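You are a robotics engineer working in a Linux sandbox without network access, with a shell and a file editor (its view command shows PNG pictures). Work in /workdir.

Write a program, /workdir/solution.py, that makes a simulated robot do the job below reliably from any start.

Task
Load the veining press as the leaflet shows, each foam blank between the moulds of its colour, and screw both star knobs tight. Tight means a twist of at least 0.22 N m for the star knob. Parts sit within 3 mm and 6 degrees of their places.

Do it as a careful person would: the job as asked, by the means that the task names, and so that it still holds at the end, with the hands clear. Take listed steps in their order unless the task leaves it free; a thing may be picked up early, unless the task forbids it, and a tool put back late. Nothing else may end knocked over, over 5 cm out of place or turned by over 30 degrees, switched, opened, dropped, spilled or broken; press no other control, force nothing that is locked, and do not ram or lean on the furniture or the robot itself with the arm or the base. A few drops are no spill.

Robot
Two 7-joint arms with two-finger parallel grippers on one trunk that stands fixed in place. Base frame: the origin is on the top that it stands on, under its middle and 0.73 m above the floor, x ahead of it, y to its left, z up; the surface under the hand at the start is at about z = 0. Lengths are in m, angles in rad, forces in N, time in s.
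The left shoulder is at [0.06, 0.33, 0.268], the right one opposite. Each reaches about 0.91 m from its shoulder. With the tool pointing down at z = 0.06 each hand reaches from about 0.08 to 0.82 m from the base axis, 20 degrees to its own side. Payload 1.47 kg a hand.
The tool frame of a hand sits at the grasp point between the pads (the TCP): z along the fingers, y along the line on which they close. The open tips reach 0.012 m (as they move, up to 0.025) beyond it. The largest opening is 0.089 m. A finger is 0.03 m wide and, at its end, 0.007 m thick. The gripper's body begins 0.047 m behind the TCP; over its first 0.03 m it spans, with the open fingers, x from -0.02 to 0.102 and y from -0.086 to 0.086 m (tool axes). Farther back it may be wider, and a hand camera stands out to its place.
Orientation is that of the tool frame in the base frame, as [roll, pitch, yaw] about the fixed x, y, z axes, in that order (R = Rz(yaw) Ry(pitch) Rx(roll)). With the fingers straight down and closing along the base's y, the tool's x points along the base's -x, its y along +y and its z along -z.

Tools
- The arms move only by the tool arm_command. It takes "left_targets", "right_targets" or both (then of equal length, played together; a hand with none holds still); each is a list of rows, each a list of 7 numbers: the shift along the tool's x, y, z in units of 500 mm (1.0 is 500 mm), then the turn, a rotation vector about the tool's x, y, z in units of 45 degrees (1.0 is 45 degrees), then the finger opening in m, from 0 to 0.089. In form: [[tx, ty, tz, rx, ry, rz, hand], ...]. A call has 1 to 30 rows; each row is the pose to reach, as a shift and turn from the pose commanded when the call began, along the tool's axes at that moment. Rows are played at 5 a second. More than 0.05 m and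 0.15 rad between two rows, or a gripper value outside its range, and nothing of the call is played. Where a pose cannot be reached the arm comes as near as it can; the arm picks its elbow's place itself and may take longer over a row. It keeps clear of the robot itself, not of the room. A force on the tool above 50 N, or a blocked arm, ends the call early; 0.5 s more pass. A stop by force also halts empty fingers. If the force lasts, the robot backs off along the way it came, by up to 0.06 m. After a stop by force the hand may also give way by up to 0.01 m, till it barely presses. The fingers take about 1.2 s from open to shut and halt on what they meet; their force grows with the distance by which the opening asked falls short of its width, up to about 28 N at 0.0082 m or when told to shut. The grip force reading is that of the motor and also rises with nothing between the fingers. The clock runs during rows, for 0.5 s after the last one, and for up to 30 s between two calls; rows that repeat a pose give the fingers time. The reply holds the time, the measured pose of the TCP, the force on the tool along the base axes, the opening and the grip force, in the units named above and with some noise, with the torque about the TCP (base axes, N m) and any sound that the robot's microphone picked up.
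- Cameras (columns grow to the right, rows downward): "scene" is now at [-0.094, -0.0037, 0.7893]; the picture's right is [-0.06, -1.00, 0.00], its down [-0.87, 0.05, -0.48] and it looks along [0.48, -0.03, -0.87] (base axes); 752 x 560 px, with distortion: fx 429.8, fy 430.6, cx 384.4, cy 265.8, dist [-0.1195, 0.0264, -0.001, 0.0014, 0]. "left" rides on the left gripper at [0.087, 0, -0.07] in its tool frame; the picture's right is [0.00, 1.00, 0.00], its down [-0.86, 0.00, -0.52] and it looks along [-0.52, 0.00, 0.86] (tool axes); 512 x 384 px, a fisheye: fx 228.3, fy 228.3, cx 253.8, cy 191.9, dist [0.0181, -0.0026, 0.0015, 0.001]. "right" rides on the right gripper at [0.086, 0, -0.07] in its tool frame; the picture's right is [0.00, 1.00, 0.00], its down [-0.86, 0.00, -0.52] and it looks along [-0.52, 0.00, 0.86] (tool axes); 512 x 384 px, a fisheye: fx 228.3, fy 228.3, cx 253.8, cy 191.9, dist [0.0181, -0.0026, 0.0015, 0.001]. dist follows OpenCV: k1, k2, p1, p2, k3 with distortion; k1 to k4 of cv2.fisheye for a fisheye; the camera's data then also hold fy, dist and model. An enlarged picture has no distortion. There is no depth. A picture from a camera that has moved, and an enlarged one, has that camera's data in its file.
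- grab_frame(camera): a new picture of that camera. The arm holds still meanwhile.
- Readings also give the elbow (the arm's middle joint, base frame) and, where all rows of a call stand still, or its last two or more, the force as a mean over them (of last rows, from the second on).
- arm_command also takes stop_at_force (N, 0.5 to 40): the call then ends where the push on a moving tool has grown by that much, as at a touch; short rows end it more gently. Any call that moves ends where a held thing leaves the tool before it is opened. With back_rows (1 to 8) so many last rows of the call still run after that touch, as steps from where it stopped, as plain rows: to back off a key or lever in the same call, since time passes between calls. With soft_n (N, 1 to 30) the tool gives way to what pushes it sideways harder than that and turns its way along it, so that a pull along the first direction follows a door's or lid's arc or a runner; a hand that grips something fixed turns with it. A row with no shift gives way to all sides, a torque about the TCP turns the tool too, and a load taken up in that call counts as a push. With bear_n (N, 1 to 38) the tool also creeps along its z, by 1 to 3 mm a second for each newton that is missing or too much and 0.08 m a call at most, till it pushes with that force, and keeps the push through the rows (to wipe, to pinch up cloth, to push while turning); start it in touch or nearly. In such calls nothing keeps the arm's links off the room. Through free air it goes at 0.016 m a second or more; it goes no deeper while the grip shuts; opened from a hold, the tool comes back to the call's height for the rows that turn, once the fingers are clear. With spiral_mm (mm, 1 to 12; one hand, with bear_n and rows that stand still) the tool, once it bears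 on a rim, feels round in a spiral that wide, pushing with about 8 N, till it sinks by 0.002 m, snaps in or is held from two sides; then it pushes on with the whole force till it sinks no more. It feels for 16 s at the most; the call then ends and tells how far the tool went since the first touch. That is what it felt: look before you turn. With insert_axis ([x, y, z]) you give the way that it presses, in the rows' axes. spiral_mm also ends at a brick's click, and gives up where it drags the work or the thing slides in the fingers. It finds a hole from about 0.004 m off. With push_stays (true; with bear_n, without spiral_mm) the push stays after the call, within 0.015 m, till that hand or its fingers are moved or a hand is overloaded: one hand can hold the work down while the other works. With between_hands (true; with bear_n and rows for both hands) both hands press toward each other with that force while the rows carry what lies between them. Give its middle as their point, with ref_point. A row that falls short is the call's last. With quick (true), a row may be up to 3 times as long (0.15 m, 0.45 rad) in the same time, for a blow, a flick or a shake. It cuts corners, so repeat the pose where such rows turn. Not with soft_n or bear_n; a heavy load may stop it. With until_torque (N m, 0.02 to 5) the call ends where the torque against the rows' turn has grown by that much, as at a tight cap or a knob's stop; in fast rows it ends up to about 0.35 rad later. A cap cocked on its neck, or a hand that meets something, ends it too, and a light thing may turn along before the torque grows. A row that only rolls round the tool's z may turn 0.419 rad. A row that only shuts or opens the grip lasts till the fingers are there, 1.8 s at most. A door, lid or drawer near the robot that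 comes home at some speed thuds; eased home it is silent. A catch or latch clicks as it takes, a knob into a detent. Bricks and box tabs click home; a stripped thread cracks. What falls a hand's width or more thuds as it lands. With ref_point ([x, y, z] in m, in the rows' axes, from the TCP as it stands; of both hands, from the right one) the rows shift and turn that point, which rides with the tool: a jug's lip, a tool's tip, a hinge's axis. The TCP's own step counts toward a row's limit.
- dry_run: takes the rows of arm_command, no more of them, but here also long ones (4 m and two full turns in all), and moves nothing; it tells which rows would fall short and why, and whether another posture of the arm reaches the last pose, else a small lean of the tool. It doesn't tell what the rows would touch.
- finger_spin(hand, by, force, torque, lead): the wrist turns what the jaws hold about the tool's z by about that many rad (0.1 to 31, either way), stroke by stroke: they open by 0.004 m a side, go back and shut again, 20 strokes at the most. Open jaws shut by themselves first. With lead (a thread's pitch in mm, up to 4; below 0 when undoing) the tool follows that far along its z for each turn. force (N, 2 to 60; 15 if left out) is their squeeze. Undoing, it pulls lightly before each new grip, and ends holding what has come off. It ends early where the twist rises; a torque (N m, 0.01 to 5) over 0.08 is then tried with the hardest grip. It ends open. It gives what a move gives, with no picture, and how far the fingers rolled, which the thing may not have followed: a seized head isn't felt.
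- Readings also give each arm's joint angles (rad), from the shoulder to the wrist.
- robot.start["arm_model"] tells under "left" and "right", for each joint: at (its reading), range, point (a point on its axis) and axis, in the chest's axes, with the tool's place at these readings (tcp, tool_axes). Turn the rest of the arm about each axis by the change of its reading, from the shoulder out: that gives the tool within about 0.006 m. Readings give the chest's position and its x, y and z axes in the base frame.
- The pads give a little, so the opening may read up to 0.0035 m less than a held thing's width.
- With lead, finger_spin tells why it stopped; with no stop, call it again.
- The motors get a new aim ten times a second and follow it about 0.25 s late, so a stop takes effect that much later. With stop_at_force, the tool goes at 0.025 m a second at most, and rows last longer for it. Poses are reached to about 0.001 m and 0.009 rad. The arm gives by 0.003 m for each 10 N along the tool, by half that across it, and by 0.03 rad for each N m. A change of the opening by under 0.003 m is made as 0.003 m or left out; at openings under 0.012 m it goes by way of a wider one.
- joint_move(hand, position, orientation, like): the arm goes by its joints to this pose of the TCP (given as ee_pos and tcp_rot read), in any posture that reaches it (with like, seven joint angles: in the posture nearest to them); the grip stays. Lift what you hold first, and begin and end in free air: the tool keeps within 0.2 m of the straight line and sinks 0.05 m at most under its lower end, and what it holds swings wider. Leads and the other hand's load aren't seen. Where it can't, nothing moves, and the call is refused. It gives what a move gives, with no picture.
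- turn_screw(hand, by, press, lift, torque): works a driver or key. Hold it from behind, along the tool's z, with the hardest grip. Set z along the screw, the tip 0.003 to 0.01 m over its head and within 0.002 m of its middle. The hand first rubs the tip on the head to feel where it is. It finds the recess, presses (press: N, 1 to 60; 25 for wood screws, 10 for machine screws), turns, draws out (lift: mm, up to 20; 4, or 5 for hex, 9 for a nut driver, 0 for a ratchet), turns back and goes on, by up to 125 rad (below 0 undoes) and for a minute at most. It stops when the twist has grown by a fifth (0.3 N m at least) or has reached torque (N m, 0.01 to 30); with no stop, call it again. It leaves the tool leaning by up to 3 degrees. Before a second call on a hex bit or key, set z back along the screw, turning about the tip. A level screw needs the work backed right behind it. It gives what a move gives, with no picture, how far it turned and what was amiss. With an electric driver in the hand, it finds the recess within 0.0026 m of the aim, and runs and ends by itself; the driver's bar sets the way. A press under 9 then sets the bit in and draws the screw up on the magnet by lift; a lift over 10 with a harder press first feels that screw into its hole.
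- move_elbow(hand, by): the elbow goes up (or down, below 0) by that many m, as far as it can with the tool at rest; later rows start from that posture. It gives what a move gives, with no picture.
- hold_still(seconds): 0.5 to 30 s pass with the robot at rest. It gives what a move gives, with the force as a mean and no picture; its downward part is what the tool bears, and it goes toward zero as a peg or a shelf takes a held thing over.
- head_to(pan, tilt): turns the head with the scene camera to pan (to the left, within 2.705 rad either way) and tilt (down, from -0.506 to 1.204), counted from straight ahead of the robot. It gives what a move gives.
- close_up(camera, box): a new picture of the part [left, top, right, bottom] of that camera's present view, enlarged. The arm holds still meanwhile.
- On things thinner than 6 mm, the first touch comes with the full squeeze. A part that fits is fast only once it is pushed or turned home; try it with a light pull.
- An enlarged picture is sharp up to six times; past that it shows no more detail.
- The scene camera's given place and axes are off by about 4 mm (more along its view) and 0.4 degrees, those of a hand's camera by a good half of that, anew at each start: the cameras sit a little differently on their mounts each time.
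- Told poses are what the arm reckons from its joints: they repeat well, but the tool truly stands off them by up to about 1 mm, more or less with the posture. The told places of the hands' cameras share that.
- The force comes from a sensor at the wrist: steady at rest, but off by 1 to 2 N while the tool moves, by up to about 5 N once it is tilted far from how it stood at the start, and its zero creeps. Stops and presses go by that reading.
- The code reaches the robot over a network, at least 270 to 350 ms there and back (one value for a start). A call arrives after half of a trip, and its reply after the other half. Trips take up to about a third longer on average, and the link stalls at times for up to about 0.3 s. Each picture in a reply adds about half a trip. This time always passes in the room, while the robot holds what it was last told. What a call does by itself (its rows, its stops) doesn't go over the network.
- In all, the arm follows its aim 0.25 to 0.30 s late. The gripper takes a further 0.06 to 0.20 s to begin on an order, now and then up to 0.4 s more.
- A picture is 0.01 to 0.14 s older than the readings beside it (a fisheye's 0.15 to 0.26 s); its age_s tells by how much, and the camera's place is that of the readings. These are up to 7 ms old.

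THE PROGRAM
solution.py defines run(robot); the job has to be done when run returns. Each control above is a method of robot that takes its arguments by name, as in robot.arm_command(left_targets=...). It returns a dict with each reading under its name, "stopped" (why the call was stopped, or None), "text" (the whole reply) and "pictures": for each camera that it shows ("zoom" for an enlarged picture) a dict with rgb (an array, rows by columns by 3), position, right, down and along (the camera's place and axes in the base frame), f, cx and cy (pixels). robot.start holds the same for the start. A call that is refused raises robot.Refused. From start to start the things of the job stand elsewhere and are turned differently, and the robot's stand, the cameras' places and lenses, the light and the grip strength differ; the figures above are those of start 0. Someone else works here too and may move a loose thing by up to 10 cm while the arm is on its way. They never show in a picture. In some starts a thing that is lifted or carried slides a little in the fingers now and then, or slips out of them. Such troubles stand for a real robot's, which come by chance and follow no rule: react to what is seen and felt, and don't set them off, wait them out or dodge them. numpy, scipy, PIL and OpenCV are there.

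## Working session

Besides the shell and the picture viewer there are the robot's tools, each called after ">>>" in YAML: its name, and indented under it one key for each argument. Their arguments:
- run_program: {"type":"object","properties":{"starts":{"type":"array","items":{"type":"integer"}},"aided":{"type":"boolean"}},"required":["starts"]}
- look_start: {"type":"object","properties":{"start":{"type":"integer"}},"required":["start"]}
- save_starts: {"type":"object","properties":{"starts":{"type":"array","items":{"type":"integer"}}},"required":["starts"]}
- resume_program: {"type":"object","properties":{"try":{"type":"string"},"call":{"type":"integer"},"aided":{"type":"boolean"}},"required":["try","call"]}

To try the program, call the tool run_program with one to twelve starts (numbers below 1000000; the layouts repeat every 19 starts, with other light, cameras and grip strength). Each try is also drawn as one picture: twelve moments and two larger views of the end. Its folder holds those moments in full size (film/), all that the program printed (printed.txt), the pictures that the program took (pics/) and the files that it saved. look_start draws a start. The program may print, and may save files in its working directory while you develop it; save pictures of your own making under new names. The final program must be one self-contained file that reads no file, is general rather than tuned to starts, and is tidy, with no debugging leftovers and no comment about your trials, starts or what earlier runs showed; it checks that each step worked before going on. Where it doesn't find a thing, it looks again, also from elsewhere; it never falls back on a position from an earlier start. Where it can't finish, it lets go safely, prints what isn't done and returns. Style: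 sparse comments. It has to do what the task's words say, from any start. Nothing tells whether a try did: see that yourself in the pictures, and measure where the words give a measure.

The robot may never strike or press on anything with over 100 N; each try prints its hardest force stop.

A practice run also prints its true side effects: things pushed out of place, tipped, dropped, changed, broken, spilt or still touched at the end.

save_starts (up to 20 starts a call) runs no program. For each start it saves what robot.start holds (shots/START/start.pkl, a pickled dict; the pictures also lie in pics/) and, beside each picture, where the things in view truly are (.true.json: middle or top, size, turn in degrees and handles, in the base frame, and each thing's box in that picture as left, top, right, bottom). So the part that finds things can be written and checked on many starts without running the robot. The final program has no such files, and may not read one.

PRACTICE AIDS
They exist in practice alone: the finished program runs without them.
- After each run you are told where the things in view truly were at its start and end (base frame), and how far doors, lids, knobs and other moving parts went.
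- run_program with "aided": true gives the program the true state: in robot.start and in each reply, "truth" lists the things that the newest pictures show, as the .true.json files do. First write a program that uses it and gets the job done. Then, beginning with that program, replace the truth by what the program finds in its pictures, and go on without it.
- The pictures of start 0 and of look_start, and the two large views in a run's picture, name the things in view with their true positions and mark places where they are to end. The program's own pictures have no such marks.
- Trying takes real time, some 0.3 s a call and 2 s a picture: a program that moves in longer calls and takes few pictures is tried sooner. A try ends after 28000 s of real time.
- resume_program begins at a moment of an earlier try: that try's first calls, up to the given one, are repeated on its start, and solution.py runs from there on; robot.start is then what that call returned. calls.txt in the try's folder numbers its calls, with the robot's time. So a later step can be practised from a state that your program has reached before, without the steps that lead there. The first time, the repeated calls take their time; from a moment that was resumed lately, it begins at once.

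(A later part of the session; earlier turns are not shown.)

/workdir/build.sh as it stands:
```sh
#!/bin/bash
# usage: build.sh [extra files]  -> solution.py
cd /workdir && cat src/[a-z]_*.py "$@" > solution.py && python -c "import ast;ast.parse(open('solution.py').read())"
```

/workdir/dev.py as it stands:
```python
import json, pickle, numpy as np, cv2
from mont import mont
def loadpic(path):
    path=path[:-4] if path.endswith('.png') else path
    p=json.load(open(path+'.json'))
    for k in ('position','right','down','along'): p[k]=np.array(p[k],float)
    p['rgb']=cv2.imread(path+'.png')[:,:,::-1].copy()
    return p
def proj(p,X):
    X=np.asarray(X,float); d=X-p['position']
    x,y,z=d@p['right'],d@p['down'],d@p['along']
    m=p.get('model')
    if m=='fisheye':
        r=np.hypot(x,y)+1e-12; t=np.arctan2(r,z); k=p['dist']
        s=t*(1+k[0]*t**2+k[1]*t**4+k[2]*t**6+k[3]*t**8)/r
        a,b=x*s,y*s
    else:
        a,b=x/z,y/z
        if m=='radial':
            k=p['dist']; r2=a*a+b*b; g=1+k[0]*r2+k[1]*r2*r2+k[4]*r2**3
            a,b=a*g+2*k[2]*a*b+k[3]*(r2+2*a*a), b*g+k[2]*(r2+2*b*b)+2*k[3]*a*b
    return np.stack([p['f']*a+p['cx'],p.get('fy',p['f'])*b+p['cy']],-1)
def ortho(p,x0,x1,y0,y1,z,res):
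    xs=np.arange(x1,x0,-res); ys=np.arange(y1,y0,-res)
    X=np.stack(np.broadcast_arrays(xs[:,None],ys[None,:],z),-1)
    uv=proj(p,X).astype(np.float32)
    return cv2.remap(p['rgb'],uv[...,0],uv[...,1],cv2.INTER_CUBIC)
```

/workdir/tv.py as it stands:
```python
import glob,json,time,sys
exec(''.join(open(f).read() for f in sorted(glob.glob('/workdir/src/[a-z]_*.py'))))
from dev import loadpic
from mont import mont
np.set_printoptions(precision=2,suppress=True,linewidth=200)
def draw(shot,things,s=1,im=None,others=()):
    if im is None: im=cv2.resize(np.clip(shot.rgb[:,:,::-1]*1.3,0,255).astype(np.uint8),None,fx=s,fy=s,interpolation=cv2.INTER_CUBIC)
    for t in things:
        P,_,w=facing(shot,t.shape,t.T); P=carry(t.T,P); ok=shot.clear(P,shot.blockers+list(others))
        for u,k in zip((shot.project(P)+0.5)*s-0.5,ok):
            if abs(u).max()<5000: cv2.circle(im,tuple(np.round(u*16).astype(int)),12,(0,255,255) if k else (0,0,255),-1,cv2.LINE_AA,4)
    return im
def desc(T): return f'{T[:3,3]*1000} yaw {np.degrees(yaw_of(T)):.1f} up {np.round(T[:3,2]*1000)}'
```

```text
010 base 0.7 0.79 1.0 0.0 [332.39   3.5    7.44] yaw -179.7 up [  11.    1. 1000.] [ 0.05 -0.03  1.26  0.93 -1.27 -1.06]
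010 base 0.61 0.64 1.0 0.0 [337.76   4.89  -1.98] yaw -179.8 up [  -6.    0. 1000.] [ 0.05 -0.03  1.27  0.94 -1.27 -1.06]
   time base 16.09728217124939
010 upper leaf mould 0.77 0.77 1.0 0.0 [328.62  39.87   6.02] yaw 0.1 up [  -4.    6. 1000.] [ 0.47  0.19 -0.03 -0.07]
010 upper leaf mould 0.77 0.77 1.0 0.0 [328.56  39.87   6.1 ] yaw 0.1 up [  -4.    7. 1000.] [ 0.47  0.19 -0.03 -0.07]
010 upper leaf mould 0.76 0.77 1.0 0.0 [328.69  39.86   5.9 ] yaw 0.1 up [  -4.    7. 1000.] [ 0.47  0.19 -0.03 -0.07]
010 upper leaf mould 0.68 0.77 1.0 0.0 [328.68  39.86   5.91] yaw 0.1 up [  -4.    8. 1000.] [ 0.47  0.19 -0.03 -0.07]
010 upper leaf mould 0.77 0.77 1.0 0.0 [328.67  39.86   5.93] yaw 0.1 up [  -4.    7. 1000.] [ 0.47  0.19 -0.03 -0.07]
010 leaf blank 0.92 0.75 1.0 0.75 [334.93  40.84  11.96] yaw -0.2 up [ -30.   -9. 1000.] [-0.02  0.04]
010 leaf blank 0.9 0.73 1.0 0.73 [334.9   40.84  12.01] yaw -0.2 up [ -30.   -9. 1000.] [-0.02  0.04]
010 leaf blank 0.84 0.73 1.0 0.73 [334.84  40.83  12.12] yaw -0.2 up [ -30.   -9. 1000.] [-0.02  0.04]
010 leaf blank 0.93 0.71 1.0 0.71 [334.91  40.84  11.99] yaw -0.2 up [ -30.   -9. 1000.] [-0.02  0.04]
010 leaf blank 0.93 0.75 1.0 0.75 [334.91  40.84  11.99] yaw -0.2 up [ -30.   -9. 1000.] [-0.02  0.04]
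010 leaf blank 0.91 0.75 1.0 0.75 [334.88  40.84  12.04] yaw -0.2 up [ -30.   -9. 1000.] [-0.02  0.04]
010 upper petal mould 0.77 0.75 1.0 0.0 [327.81 -32.65   7.77] yaw 0.5 up [   5.  -21. 1000.] [-0.35 -0.23  0.07 -0.02]
010 upper petal mould 0.77 0.74 1.0 0.0 [327.74 -32.65   7.91] yaw 0.5 up [   5.  -21. 1000.] [-0.35 -0.23  0.07 -0.02]
010 upper petal mould 0.54 0.67 1.0 0.0 [335.6  -29.67   5.  ] yaw 0.2 up [ 74.   5. 997.] [-0.36 -0.22  0.11  0.01]
010 upper petal mould 0.77 0.75 1.0 0.0 [327.87 -32.64   7.66] yaw 0.5 up [   5.  -22. 1000.] [-0.35 -0.23  0.07 -0.02]
010 upper petal mould 0.74 0.73 1.0 0.0 [327.75 -32.64   7.88] yaw 0.5 up [   6.  -22. 1000.] [-0.35 -0.23  0.07 -0.02]
010 upper petal mould 0.65 0.7 1.0 0.0 [327.77 -32.67   6.91] yaw -1.5 up [ 19. -27. 999.] [-0.35 -0.23  0.08 -0.01]
010 upper petal mould 0.73 0.75 1.0 0.0 [327.85 -32.64   7.69] yaw 0.5 up [   5.  -22. 1000.] [-0.35 -0.23  0.07 -0.02]
010 petal blank 0.86 0.74 1.0 0.0 [334.78 -33.64  12.5 ] yaw 0.9 up [-36.   6. 999.] [0.41 0.13]
010 sleeve 0.48 0.63 1.0 0.0 [315.58  97.49  19.3 ] yaw 87.2 up [  10. -997.  -77.] [ 0.05 -0.03]
010 sleeve 0.36 0.63 1.0 0.0 [320.53  65.64  16.68] yaw 94.0 up [ -4. 997.  79.] [ 0.05 -0.03]
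010 sleeve 0.5 0.75 1.0 0.75 [335.    97.47  19.49] yaw 85.9 up [  -9. -996.  -85.] [ 0.05 -0.03]
010 sleeve 0.44 0.64 1.0 0.0 [316.47 -63.48  16.93] yaw -89.8 up [   3. -997.   71.] [ 0.06 -0.03]
010 sleeve 0.65 0.74 1.0 0.74 [350.06  98.7   17.78] yaw -80.2 up [ 228. -974.    1.] [ 0.06 -0.03]
010 sleeve 0.43 0.62 1.0 0.0 [342.4  138.22  18.18] yaw -42.1 up [ 242. -970.    0.] [ 0.05 -0.04]
010 sleeve 0.58 0.56 1.0 0.0 [347.14  44.86  18.88] yaw 90.1 up [    5. -1000.   -16.] [ 0.05 -0.03]
010 sleeve 0.49 0.67 1.0 0.0 [347.41  12.87  18.  ] yaw 93.4 up [  -5. 1000.   18.] [-0.34 -0.57]
010 sleeve 0.49 0.65 1.0 0.0 [337.88 -95.3   19.24] yaw -87.6 up [  2. 998. -69.] [ 0.05 -0.04]
010 sleeve 0.48 0.65 1.0 0.0 [338.89 -63.38  17.15] yaw -89.7 up [   2. -997.   71.] [ 0.06 -0.04]
010 sleeve 0.55 0.62 1.0 0.0 [349.65 -90.82  17.92] yaw -95.5 up [192. 981.  -1.] [ 0.05 -0.04]
010 sleeve 0.52 0.69 1.0 0.69 [341.85 -63.22  18.79] yaw -89.1 up [  10. -997.   72.] [ 0.05 -0.03]
010 sleeve 0.67 0.75 1.0 0.75 [350.63  98.84  19.26] yaw -78.2 up [ 229. -973.    2.] [ 0.06 -0.03]
010 sleeve 0.46 0.61 1.0 0.0 [352.21 132.04  17.8 ] yaw 70.9 up [ 224. -975.   -0.] [ 0.05 -0.03]
< truncated lines 140-358 >
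...]
016 base 0.5 0.86 1.0 0.95 [333.61   0.85   6.14] yaw 0.0 up [  -4.    5. 1000.] [-0.01  0.02  0.02  0.18 -0.12 -0.06]
016 base 0.54 0.56 1.0 0.95 [333.53  -2.     6.87] yaw -0.5 up [  -6.  -31. 1000.] [-0.    0.02 -0.01  0.17 -0.1  -0.05]
   time base 26.857842922210693
016 upper leaf mould 0.75 0.81 1.0 0.0 [339.81  34.19  14.11] yaw -0.6 up [-60. -17. 998.] [ 0.39  0.25 -0.04  0.13]
016 upper leaf mould 0.57 0.65 1.0 0.0 [334.59  37.78   5.  ] yaw -180.0 up [  22.   -0. 1000.] [ 0.39  0.24 -0.03  0.16]
016 upper leaf mould 0.71 0.7 1.0 0.0 [338.96  34.21  12.51] yaw 0.1 up [-55.   0. 998.] [ 0.39  0.25 -0.04  0.12]
016 upper leaf mould 0.56 0.61 1.0 0.0 [339.84  34.18  14.32] yaw 179.0 up [-67.  -8. 998.] [0.39 0.25 0.03 0.18]
016 upper leaf mould 0.56 0.58 1.0 0.0 [332.97  34.79   7.48] yaw 179.7 up [-31. -10. 999.] [ 0.4   0.24 -0.02  0.16]
016 upper leaf mould 0.55 0.67 1.0 0.0 [335.13  37.88   5.85] yaw -0.9 up [  5. -55. 998.] [ 0.39  0.25 -0.03  0.14]
016 upper leaf mould 0.72 0.67 1.0 0.0 [335.2   37.65   6.11] yaw -0.9 up [  6. -49. 999.] [ 0.39  0.25 -0.03  0.14]
016 upper leaf mould 0.57 0.58 1.0 0.0 [335.5   34.88   6.79] yaw 179.8 up [   1.   -8. 1000.] [0.39 0.25 0.   0.18]
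016 leaf blank 0.55 0.92 0.67 0.92 [284.19 197.58   8.24] yaw 1.0 up [-14.  34. 999.] [-0.03  0.04]
016 leaf blank 0.42 0.73 0.64 0.73 [285.03 198.64   8.75] yaw 16.9 up [  11.   19. 1000.] [-0.03  0.04]
016 leaf blank 0.5 0.91 0.65 0.91 [284.49 197.48   8.45] yaw 2.5 up [ -8.  33. 999.] [-0.03  0.04]
016 leaf blank 0.39 0.64 0.63 0.0 [284.95 200.34   8.74] yaw 30.4 up [   2.   11. 1000.] [-0.03  0.04]
016 leaf blank 0.55 0.92 0.67 0.92 [284.27 197.49   8.34] yaw 1.1 up [-14.  34. 999.] [-0.03  0.04]
016 leaf blank 0.38 0.91 0.67 0.91 [284.37 197.36   8.47] yaw 1.1 up [-14.  34. 999.] [-0.03  0.04]
016 leaf blank 0.53 0.92 0.67 0.92 [284.25 197.53   8.29] yaw 1.1 up [-14.  34. 999.] [-0.03  0.04]
016 leaf blank 0.41 0.7 0.64 0.7 [284.94 198.83   8.71] yaw 18.2 up [   9.   19. 1000.] [-0.03  0.04]
016 leaf blank 0.7 0.97 1.0 0.0 [334.17  37.62  16.45] yaw 1.0 up [   3.   -5. 1000.] [-0.02  0.26]
016 lower petal mould 0.62 0.62 1.0 0.0 [338.91 -35.44   8.36] yaw -0.1 up [ -12.   -1. 1000.] [-0.41 -0.19  0.44  0.21]
016 lower petal mould 0.55 0.72 1.0 0.0 [333.77 -34.89   9.56] yaw 179.6 up [ 29. -23. 999.] [-0.41 -0.19  0.17  0.05]
016 upper petal mould 0.72 0.67 1.0 0.0 [339.35 -35.22   8.35] yaw -0.2 up [ -11.   -4. 1000.] [-0.4  -0.19  0.03  0.03]
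016 upper petal mould 0.59 0.64 1.0 0.0 [335.65 -35.56   7.37] yaw 180.0 up [  -4.    9. 1000.] [-0.41 -0.19 -0.16 -0.08]
016 upper petal mould 0.65 0.67 1.0 0.0 [339.39 -35.21   8.43] yaw -0.2 up [ -11.   -5. 1000.] [-0.4  -0.19  0.03  0.03]
016 upper petal mould 0.56 0.66 1.0 0.0 [342.83 -35.36  19.64] yaw 179.9 up [-32.  -3. 999.] [-0.4  -0.19 -0.03 -0.01]
016 upper petal mould 0.7 0.64 1.0 0.0 [335.57 -35.61   7.26] yaw -0.0 up [   2.   11. 1000.] [-0.41 -0.19 -0.04 -0.03]
016 upper petal mould 0.59 0.67 1.0 0.0 [339.33 -35.23   8.31] yaw -0.2 up [ -11.   -4. 1000.] [-0.41 -0.19  0.03  0.03]
016 upper petal mould 0.52 0.68 1.0 0.0 [335.76 -35.34   7.54] yaw 179.9 up [  -7.   -2. 1000.] [-0.41 -0.19 -0.16 -0.08]
016 upper petal mould 0.63 0.73 1.0 0.0 [339.49 -35.05   8.73] yaw -0.4 up [  13.   -9. 1000.] [-0.41 -0.19  0.02  0.01]
016 upper petal mould 0.51 0.64 1.0 0.0 [335.65 -35.56   7.37] yaw 180.0 up [  -5.    9. 1000.] [-0.41 -0.19 -0.16 -0.08]
016 upper petal mould 0.68 0.66 1.0 0.0 [335.7  -35.35   7.46] yaw -0.1 up [  -2.   -2. 1000.] [-0.41 -0.19 -0.04 -0.03]
016 upper petal mould 0.49 0.59 1.0 0.0 [334.88 -41.8    5.98] yaw -179.9 up [  14.    8. 1000.] [-0.41 -0.19 -0.24 -0.13]
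016 petal blank 0.71 1.0 1.0 0.0 [334.59 -35.77  17.96] yaw -0.4 up [  -7.    1. 1000.] [0.25 0.1 ]
016 petal blank 0.82 1.0 1.0 0.0 [334.58 -35.78  17.94] yaw -0.5 up [  -7.    1. 1000.] [0.25 0.1 ]
016 petal blank 0.47 1.0 1.0 0.0 [334.58 -35.78  17.93] yaw -0.3 up [  -8.    2. 1000.] [0.25 0.1 ]
016 sleeve 0.46 0.59 1.0 0.0 [ 344.81 -104.81   18.88] yaw 176.0 up [1000.   -7.  -19.] [0. 0.]
016 sleeve 0.41 0.65 1.0 0.0 [279.09 -93.96  17.94] yaw 130.8 up [ 667. -745.   -0.] [0.   0.03]
016 sleeve 0.32 0.61 1.0 0.0 [299.57 -88.52  17.14] yaw 134.0 up [ 729. -684.  -12.] [0.   0.01]
016 sleeve 0.4 0.56 1.0 0.0 [ 344.77 -104.9    18.7 ] yaw 175.3 up [1000.   -7.  -18.] [0. 0.]
016 sleeve 0.33 0.59 1.0 0.0 [ 323.19 -110.13   19.11] yaw 138.5 up [ 725. -688.  -11.] [0.03 0.11]
016 sleeve 0.48 0.71 1.0 0.71 [ 284.39 -103.94   18.26] yaw 34.2 up [ 715. -699.    0.] [-0.01  0.05]
016 sleeve 0.43 0.56 1.0 0.0 [333.68   0.34  17.75] yaw -82.4 up [ 142. -989.   32.] [0.91 0.44]
016 sleeve 0.36 0.81 1.0 0.81 [299.06 -24.6   18.79] yaw -97.1 up [177. 984.  -2.] [ 0. -0.]
016 sleeve 0.43 0.6 1.0 0.0 [346.35   0.57  23.73] yaw -170.8 up [1000.   12.   -9.] [0.   0.02]
016 sleeve 0.37 0.69 1.0 0.69 [349.39  23.6   21.78] yaw 84.8 up [   -1. -1000.   -14.] [-0.01  0.01]
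016 sleeve 0.4 0.71 1.0 0.71 [329.27   3.67  14.87] yaw 104.0 up [ 217. -976.   -6.] [-0.    0.01]
016 sleeve 0.36 0.72 1.0 0.72 [304.77   0.31  22.02] yaw 117.4 up [ 481. -870. -107.] [0.   0.01]
016 sleeve 0.48 0.71 1.0 0.71 [344.64  46.49  15.24] yaw 58.8 up [530. 847.  38.] [-0.03  0.04]
016 sleeve 0.39 0.56 1.0 0.0 [309.86  80.7   18.54] yaw -142.1 up [809. 588.  -8.] [-0.03  0.04]
016 sleeve 0.59 0.68 1.0 0.68 [138.72 127.16  16.41] yaw 85.3 up [529. 848.   2.] [-0.05 -0.03]
016 sleeve 0.5 0.58 1.0 0.0 [ 344.86 -104.72   19.08] yaw 175.4 up [1000.   -6.  -17.] [0. 0.]
016 sleeve 0.55 0.65 1.0 0.0 [139.02 126.97  16.67] yaw 84.5 up [529. 849.   2.] [-0.05 -0.03]
016 sleeve 0.52 0.7 1.0 0.0 [328.82  18.36  19.24] yaw 60.8 up [536. 843.  40.] [-0.39 -0.43]
016 sleeve 0.52 0.77 1.0 0.77 [353.15  42.51  19.11] yaw 89.1 up [ -13. -996.  -87.] [-0.02  0.04]
016 sleeve 0.45 0.71 1.0 0.0 [346.5   10.64  16.07] yaw 92.3 up [  5. 996.  91.] [-0.35 -0.38]
016 sleeve 0.41 0.65 1.0 0.0 [302.72  76.91  20.52] yaw 48.8 up [762. 647.   2.] [-0.02  0.03]
016 sleeve 0.49 0.63 1.0 0.0 [330.46 -29.89  20.53] yaw -77.1 up [ 245. -969.   11.] [0.11 0.04]
016 sleeve 0.42 0.63 1.0 0.0 [297.73  82.77  17.46] yaw 44.5 up [761. 649.   4.] [-0.02  0.03]
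016 sleeve 0.57 0.7 0.95 0.7 [126.93 134.57  18.22] yaw 33.3 up [531. 847.   1.] [-0.04 -0.01]
016 sleeve 0.47 0.74 1.0 0.74 [345.25 -30.87  17.57] yaw 104.0 up [ 250. -968.   -9.] [0. 0.]
016 sleeve 0.46 0.79 1.0 0.79 [315.58  42.55  19.02] yaw 88.9 up [ -14. -997.  -81.] [-0.01  0.01]
016 sleeve 0.38 0.69 1.0 0.69 [312.41   5.58  20.35] yaw -101.3 up [186. 983.  -9.] [-0.05 -0.02]
016 sleeve 0.35 0.57 1.0 0.0 [304.76  -2.64  21.95] yaw -120.4 up [514. 856. -59.] [-0.01  0.02]
016 sleeve 0.43 0.78 1.0 0.78 [353.07  42.54  18.85] yaw 89.0 up [ -13. -996.  -87.] [-0.02  0.04]
016 sleeve 0.42 0.56 1.0 0.0 [334.65  46.83  21.17] yaw 178.6 up [998. -29. -48.] [-0.03  0.05]
016 sleeve 0.38 0.74 1.0 0.0 [346.88  10.6   16.48] yaw 92.7 up [  3. 996.  91.] [-0.33 -0.36]
016 sleeve 0.46 0.76 0.97 0.76 [126.59 134.78  17.94] yaw -26.8 up [534. 845.   0.] [-0.04 -0.01]
016 sleeve 0.47 0.66 1.0 0.0 [300.07  80.06  17.63] yaw 40.5 up [761. 649.   3.] [-0.02  0.03]
016 sleeve 0.36 0.64 1.0 0.0 [317.89 108.44  17.57] yaw 44.8 up [757. 654.   7.] [0.02 0.14]
016 sleeve 0.45 0.74 1.0 0.74 [327.88   2.68  19.57] yaw 109.2 up [ 319. -947.  -47.] [0.   0.01]
016 sleeve 0.44 0.81 1.0 0.81 [318.73 -43.42  18.71] yaw 93.1 up [  -3. 1000.    4.] [0.   0.01]
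016 sleeve 0.36 0.79 1.0 0.79 [311.22  10.84  14.98] yaw 92.0 up [ 19. 997.  77.] [-0.1  -0.09]
016 sleeve 0.34 0.85 1.0 0.85 [309.73  42.58  19.  ] yaw 88.6 up [ -14. -997.  -80.] [-0.    0.01]
016 sleeve 0.52 0.66 1.0 0.66 [138.67 127.19  16.47] yaw 83.0 up [529. 849.   3.] [-0.05 -0.03]
016 sleeve 0.56 0.7 1.0 0.7 [347.55  44.54  17.67] yaw 56.3 up [547. 836.  30.] [-0.03  0.05]
   time sleeve 1.561436414718628
016 bar 0.5 0.57 1.0 0.0 [265.28  -2.14  17.48] yaw -0.1 up [ 74.   2. 997.] [-0.17  0.42]
   time bar 2.4205408096313477
049 lower leaf mould 0.63 1.0 1.0 1.0 [291.47 356.18   4.05] yaw -0.1 up [  -1.    3. 1000.] [-0.02 -0.03 -0.03 -0.04]
049 lower leaf mould 0.74 1.0 1.0 1.0 [291.46 356.18   4.05] yaw -0.1 up [  -1.    3. 1000.] [-0.02 -0.03 -0.03 -0.04]
049 lower leaf mould 0.37 1.0 1.0 1.0 [291.46 356.18   4.06] yaw -0.1 up [  -1.    3. 1000.] [-0.02 -0.03 -0.03 -0.04]
049 lower leaf mould 0.34 0.56 1.0 0.0 [284.74 363.18  19.57] yaw -90.3 up [ -20.   19. 1000.] [ 0.19  0.15 -0.01 -0.03]
049 lower leaf mould 0.66 1.0 1.0 1.0 [291.47 356.18   4.05] yaw -0.1 up [  -1.    3. 1000.] [-0.02 -0.03 -0.03 -0.04]
049 lower leaf mould 0.71 1.0 1.0 1.0 [291.47 356.18   4.05] yaw -0.1 up [  -1.    3. 1000.] [-0.02 -0.03 -0.03 -0.04]
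049 lower leaf mould 0.44 1.0 1.0 1.0 [291.46 356.18   4.06] yaw -0.1 up [  -1.    4. 1000.] [-0.02 -0.03 -0.03 -0.04]
049 lower leaf mould 0.34 0.77 1.0 0.77 [291.45 356.21   4.11] yaw 179.9 up [   4.    2. 1000.] [-0.02 -0.03 -0.03 -0.04]
049 lower leaf mould 0.38 1.0 1.0 1.0 [291.47 356.18   4.06] yaw -0.1 up [  -1.    4. 1000.] [-0.02 -0.03 -0.03 -0.04]
049 lower leaf mould 0.34 1.0 1.0 1.0 [291.47 356.18   4.05] yaw -0.1 up [  -1.    3. 1000.] [-0.02 -0.03 -0.03 -0.04]
   time lower leaf mould 2.0514676570892334
049 upper leaf mould 0.76 0.72 1.0 0.0 [290.47 356.19   4.38] yaw -0.1 up [ -26.    2. 1000.] [-0.02 -0.02 -0.04  0.36]
049 upper leaf mould 0.69 0.72 1.0 0.0 [290.48 356.19   4.37] yaw -0.1 up [ -26.    2. 1000.] [-0.02 -0.02 -0.04  0.36]
049 upper leaf mould 0.42 0.63 1.0 0.0 [290.75 356.2    4.13] yaw -0.1 up [   4.    1. 1000.] [-0.02 -0.02 -0.04  0.35]
049 upper leaf mould 0.68 0.68 1.0 0.0 [290.08 355.97   4.94] yaw -0.5 up [ -27.   13. 1000.] [-0.02 -0.03 -0.03  0.36]
049 upper leaf mould 0.43 0.72 1.0 0.0 [290.47 356.19   4.38] yaw -0.1 up [ -26.    2. 1000.] [-0.02 -0.02 -0.04  0.36]
049 upper leaf mould 0.7 0.6 1.0 0.0 [287.81 356.87   8.11] yaw 1.0 up [   9.  -24. 1000.] [-0.02 -0.02 -0.04  0.35]
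049 upper leaf mould 0.33 0.59 1.0 0.0 [286.34 355.23  10.32] yaw -1.4 up [ 42.  34. 999.] [-0.02 -0.03 -0.04  0.35]
   time upper leaf mould 2.1130688190460205
049 petal blank 0.32 0.62 0.58 0.0 [371.2  352.57   9.63] yaw -62.9 up [   0.   -1. 1000.] [-0.06 -0.05]
049 petal blank 0.32 0.65 0.58 0.0 [371.15 352.57   9.59] yaw -63.0 up [   1.   -2. 1000.] [-0.06 -0.05]
049 petal blank 0.32 0.62 0.58 0.0 [371.16 352.56   9.59] yaw -63.0 up [   1.   -2. 1000.] [-0.06 -0.05]
063 lower leaf mould 0.47 0.63 1.0 0.0 [277.54 282.14   4.52] yaw 77.2 up [   1.    2. 1000.] [-0.01 -0.01 -0.09 -0.41]
063 lower leaf mould 0.35 0.63 1.0 0.0 [277.54 282.13   4.53] yaw 77.1 up [   1.    2. 1000.] [-0.01 -0.01 -0.09 -0.41]
063 lower leaf mould 0.31 0.57 1.0 0.0 [277.55 282.13   4.53] yaw -102.8 up [   1.    2. 1000.] [-0.01 -0.01 -0.09 -0.4 ]
063 lower leaf mould 0.42 0.64 1.0 0.0 [277.54 282.13   4.53] yaw 77.2 up [   1.    2. 1000.] [-0.01 -0.01 -0.09 -0.41]
063 lower leaf mould 0.69 0.65 1.0 0.0 [277.77 282.22   4.24] yaw 77.4 up [ 46. -15. 999.] [-0.   -0.01 -0.08 -0.41]
063 lower leaf mould 0.53 0.58 1.0 0.0 [277.55 282.13   4.53] yaw -102.8 up [   1.    2. 1000.] [-0.01 -0.01 -0.09 -0.4 ]
063 lower leaf mould 0.4 0.64 1.0 0.0 [277.54 282.13   4.53] yaw 77.1 up [   1.    2. 1000.] [-0.01 -0.01 -0.09 -0.41]
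063 lower leaf mould 0.33 0.58 1.0 0.0 [277.55 282.13   4.53] yaw -102.8 up [   1.    2. 1000.] [-0.01 -0.01 -0.09 -0.4 ]
063 lower leaf mould 0.67 0.63 1.0 0.0 [277.71 282.19   4.31] yaw 77.4 up [ 35. -11. 999.] [-0.   -0.01 -0.08 -0.4 ]
   time lower leaf mould 2.0222980976104736
063 upper leaf mould 0.77 0.98 1.0 0.98 [276.88 282.09   4.62] yaw 77.1 up [  20.    4. 1000.] [-0.01 -0.01 -0.09 -0.01]
063 upper leaf mould 0.68 0.98 1.0 0.98 [276.89 282.09   4.61] yaw 77.1 up [  20.    4. 1000.] [-0.01 -0.01 -0.09 -0.01]
063 upper leaf mould 0.71 0.98 1.0 0.98 [276.89 282.09   4.62] yaw 77.1 up [  20.    4. 1000.] [-0.01 -0.01 -0.09 -0.01]
063 upper leaf mould 0.4 0.98 1.0 0.98 [276.89 282.09   4.62] yaw 77.1 up [  20.    4. 1000.] [-0.01 -0.01 -0.09 -0.01]
063 upper leaf mould 0.62 0.98 1.0 0.98 [276.89 282.09   4.61] yaw 77.1 up [  20.    4. 1000.] [-0.01 -0.01 -0.09 -0.01]
063 upper leaf mould 0.44 0.98 1.0 0.98 [276.89 282.09   4.62] yaw 77.1 up [  20.    4. 1000.] [-0.01 -0.01 -0.09 -0.01]
063 upper leaf mould 0.43 0.98 1.0 0.98 [276.88 282.09   4.62] yaw 77.1 up [  20.    4. 1000.] [-0.01 -0.01 -0.09 -0.01]
   time upper leaf mould 2.203702449798584
063 leaf blank 0.83 0.88 1.0 0.88 [277.23 282.03  22.53] yaw 77.7 up [  -2.    2. 1000.] [-0.1   0.09]
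063 leaf blank 0.83 0.9 1.0 0.9 [277.23 282.02  22.55] yaw 77.7 up [  -2.    2. 1000.] [-0.1   0.09]
085 washer 0.92 1.0 1.0 1.0 [ 389.71 -256.88   11.4 ] yaw 1.2 up [  10.   -5. 1000.] [ 0.01 -0.02]
087 knob 0.84 0.99 1.0 0.99 [ 389.24 -341.73    6.55] yaw 0.2 up [  -2.    3. 1000.] [0.03 0.02]
087 knob 0.75 0.99 1.0 0.99 [ 389.24 -341.73    6.55] yaw 0.2 up [  -2.    3. 1000.] [0.03 0.02]
087 knob 0.63 0.99 1.0 0.99 [ 389.24 -341.73    6.56] yaw 0.2 up [  -2.    3. 1000.] [0.03 0.02]
087 knob 0.64 0.99 1.0 0.99 [ 389.24 -341.73    6.55] yaw 0.2 up [  -2.    3. 1000.] [0.03 0.02]
087 knob 0.78 0.99 1.0 0.99 [ 389.24 -341.73    6.56] yaw 0.1 up [  -2.    3. 1000.] [0.03 0.02]
087 knob 0.71 0.99 1.0 0.99 [ 389.24 -341.73    6.56] yaw 0.2 up [  -2.    3. 1000.] [0.03 0.02]
092 sleeve 0.9 1.0 1.0 1.0 [ 472.73 -139.63    6.28] yaw 3.9 up [  -4.    3. 1000.] [0.04 0.01]
092 sleeve 0.53 0.66 1.0 0.0 [ 479.37 -149.23   24.23] yaw -99.0 up [ 80. 997. -10.] [0.06 0.1 ]
092 sleeve 0.87 1.0 1.0 1.0 [ 472.73 -139.63    6.29] yaw 4.1 up [  -4.    3. 1000.] [0.04 0.01]
092 sleeve 0.55 0.76 1.0 0.76 [ 470.03 -148.45   18.63] yaw -136.3 up [ 90. 996.  -1.] [0.07 0.07]
092 sleeve 0.88 1.0 1.0 1.0 [ 472.73 -139.63    6.27] yaw 4.6 up [  -4.    3. 1000.] [0.04 0.01]
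092 sleeve 0.46 0.75 1.0 0.75 [ 469.97 -148.47   18.81] yaw 52.7 up [ 93. 996.   1.] [0.07 0.08]
040 petal blank 0.83 0.99 1.0 0.99 [391.86 191.12  13.81] yaw -0.4 up [  20.    1. 1000.] [-0.    0.02]
040 petal blank 0.86 0.98 1.0 0.98 [391.86 191.12  13.8 ] yaw -0.4 up [  20.    2. 1000.] [-0.    0.02]
040 petal blank 0.52 0.99 1.0 0.99 [391.88 191.12  13.71] yaw -0.3 up [  15.    1. 1000.] [-0.    0.02]
040 petal blank 0.5 0.99 1.0 0.99 [391.89 191.12  13.75] yaw -0.4 up [  19.    1. 1000.] [-0.    0.02]
040 petal blank 0.77 0.98 1.0 0.98 [391.87 191.12  13.8 ] yaw -0.4 up [  20.    2. 1000.] [-0.    0.02]
040 petal blank 0.69 0.98 1.0 0.98 [391.87 191.12  13.79] yaw -0.4 up [  20.    1. 1000.] [-0.    0.02]
040 petal blank 0.92 0.99 1.0 0.99 [391.86 191.12  13.81] yaw -0.4 up [  20.    1. 1000.] [-0.    0.02]
040 petal blank 0.48 0.55 1.0 0.0 [392.32 189.43  12.87] yaw 13.8 up [  -2.   10. 1000.] [-0.01  0.02]
040 petal blank 0.43 0.99 1.0 0.99 [391.86 191.12  13.81] yaw -0.4 up [  20.    1. 1000.] [-0.    0.02]
040 petal blank 0.4 0.87 1.0 0.87 [391.8  191.09  13.81] yaw 0.0 up [  12.    3. 1000.] [-0.    0.02]
```

```bash
cd /workdir
python - <<'E'
from dev import *
p=loadpic('runs/002_start0/pics/004_zoom')
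def ray(u):
    d=p['along']+p['right']*(u[0]-p['cx'])/p['f']+p['down']*(u[1]-p['cy'])/p['f']; return d
s=1/0.85
for name,u,z in (('TL',(35,54),.265),('TR',(604,31),.265),('BL',(90,441),.003),('BR',(573,418),.003)):
    d=ray(np.array(u)*s); print(name,np.round(p['position']+d*(z-p['position'][2])/d[2],3))
for i in range(19):
    T=json.load(open(f'shots/{i}/pics/000_scene.true.json'))['things']
    b=[t for t in T if 'base' in t['name']][0]['centre']; l=[t for t in T if 'leaflet' in t['name']][0]; bar=[t for t in T if 'bar' in t['name']][0]
    print(i,b[:2],np.round(np.array(l['centre'])-b,3)[:2],l['yaw'],'bar',np.round(np.array(bar['centre'])-b,3)[:2],bar['yaw'],bar['tilt'],bar['foot_top_z'],'sl',[tuple(np.round(np.array(t['centre'])-b,3)[:2].tolist()) for t in T if 'sleeve' in t['name']])
E
```

```text
TL [0.695 0.16  0.265]
TR [ 0.699 -0.259  0.265]
BL [0.549 0.159 0.003]
BR [ 0.551 -0.263  0.003]
0 [0.334, 0.0] [ 0.31  -0.055] -90.0 bar [ 0.148 -0.086] -91.0 5 [0.006, 0.036] sl [(-0.103, 0.102), (-0.138, 0.034)]
1 [0.334, 0.0] [0.305 0.   ] -90.0 bar [0.145 0.   ] -90.0 0 [0.016, 0.028] sl [(-0.086, -0.288), (0.138, -0.138)]
2 [0.284, -0.05] [ 0.308 -0.039] -90.0 bar [ 0.129 -0.179] -104.0 3 [0.006, 0.029] sl [(-0.073, -0.417), (-0.099, -0.291)]
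3 [0.334, -0.1] [0.305 0.   ] -90.0 bar [0.125 0.078] -91.0 5 [0.006, 0.038] sl [(0.154, -0.192), (0.151, -0.314)]
4 [0.284, 0.1] [0.305 0.   ] -90.0 bar [0.145 0.   ] -90.0 0 [0.016, 0.028] sl [(0.084, -0.087), (-0.076, -0.296)]
5 [0.284, 0.05] [ 0.312 -0.017] -89.0 bar [ 0.134 -0.037] 81.0 0 [0.016, 0.028] sl [(0.105, -0.312), (-0.087, -0.087)]
6 [0.334, 0.1] [0.305 0.   ] -90.0 bar [-0.111 -0.091] -84.0 0 [0.006, 0.018] sl [(0.019, -0.23), (-0.104, 0.106)]
7 [0.334, 0.0] [0.305 0.   ] -90.0 bar [0.145 0.   ] -90.0 0 [0.016, 0.028] sl [(-0.078, -0.413), (0.104, -0.148)]
8 [0.284, 0.1] [0.316 0.004] -91.0 bar [0.099 0.109] -84.0 8 [0.006, 0.039] sl [(-0.082, -0.033), (0.175, -0.282)]
9 [0.334, -0.05] [0.305 0.   ] -90.0 bar [ 0.133 -0.205] -88.0 0 [0.006, 0.018] sl [(-0.092, -0.233), (0.016, -0.179)]
10 [0.334, 0.1] [0.319 0.004] -90.0 bar [ 0.102 -0.085] 95.0 13 [0.006, 0.03] sl [(-0.117, 0.07), (0.183, -0.273)]
11 [0.334, 0.0] [ 0.308 -0.001] -90.0 bar [ 0.118 -0.094] 82.0 4 [0.006, 0.035] sl [(0.008, -0.33), (0.029, 0.139)]
12 [0.284, 0.05] [0.305 0.   ] -90.0 bar [0.142 0.316] -92.0 0 [0.006, 0.018] sl [(-0.048, -0.417), (-0.095, -0.243)]
13 [0.334, 0.0] [ 0.319 -0.013] -90.0 bar [0.145 0.   ] -90.0 0 [0.016, 0.028] sl [(-0.085, 0.097), (0.071, -0.092)]
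14 [0.334, 0.05] [ 0.312 -0.017] -89.0 bar [ 0.114 -0.011] 85.0 14 [0.006, 0.036] sl [(0.028, -0.211), (0.175, -0.257)]
15 [0.334, 0.05] [ 0.313 -0.036] -89.0 bar [ 0.152 -0.111] 86.0 4 [0.006, 0.033] sl [(-0.138, -0.282), (-0.098, -0.182)]
16 [0.334, 0.0] [0.305 0.   ] -90.0 bar [0.145 0.   ] -90.0 0 [0.016, 0.028] sl [(0.092, -0.008), (0.09, -0.206)]
17 [0.334, -0.05] [0.305 0.   ] -90.0 bar [0.145 0.   ] -90.0 0 [0.016, 0.028] sl [(-0.072, -0.042), (0.135, -0.157)]
18 [0.334, 0.0] [0.31  0.063] -89.0 bar [0.129 0.29 ] -92.0 0 [0.006, 0.018] sl [(0.111, -0.179), (0.157, -0.181)]
```

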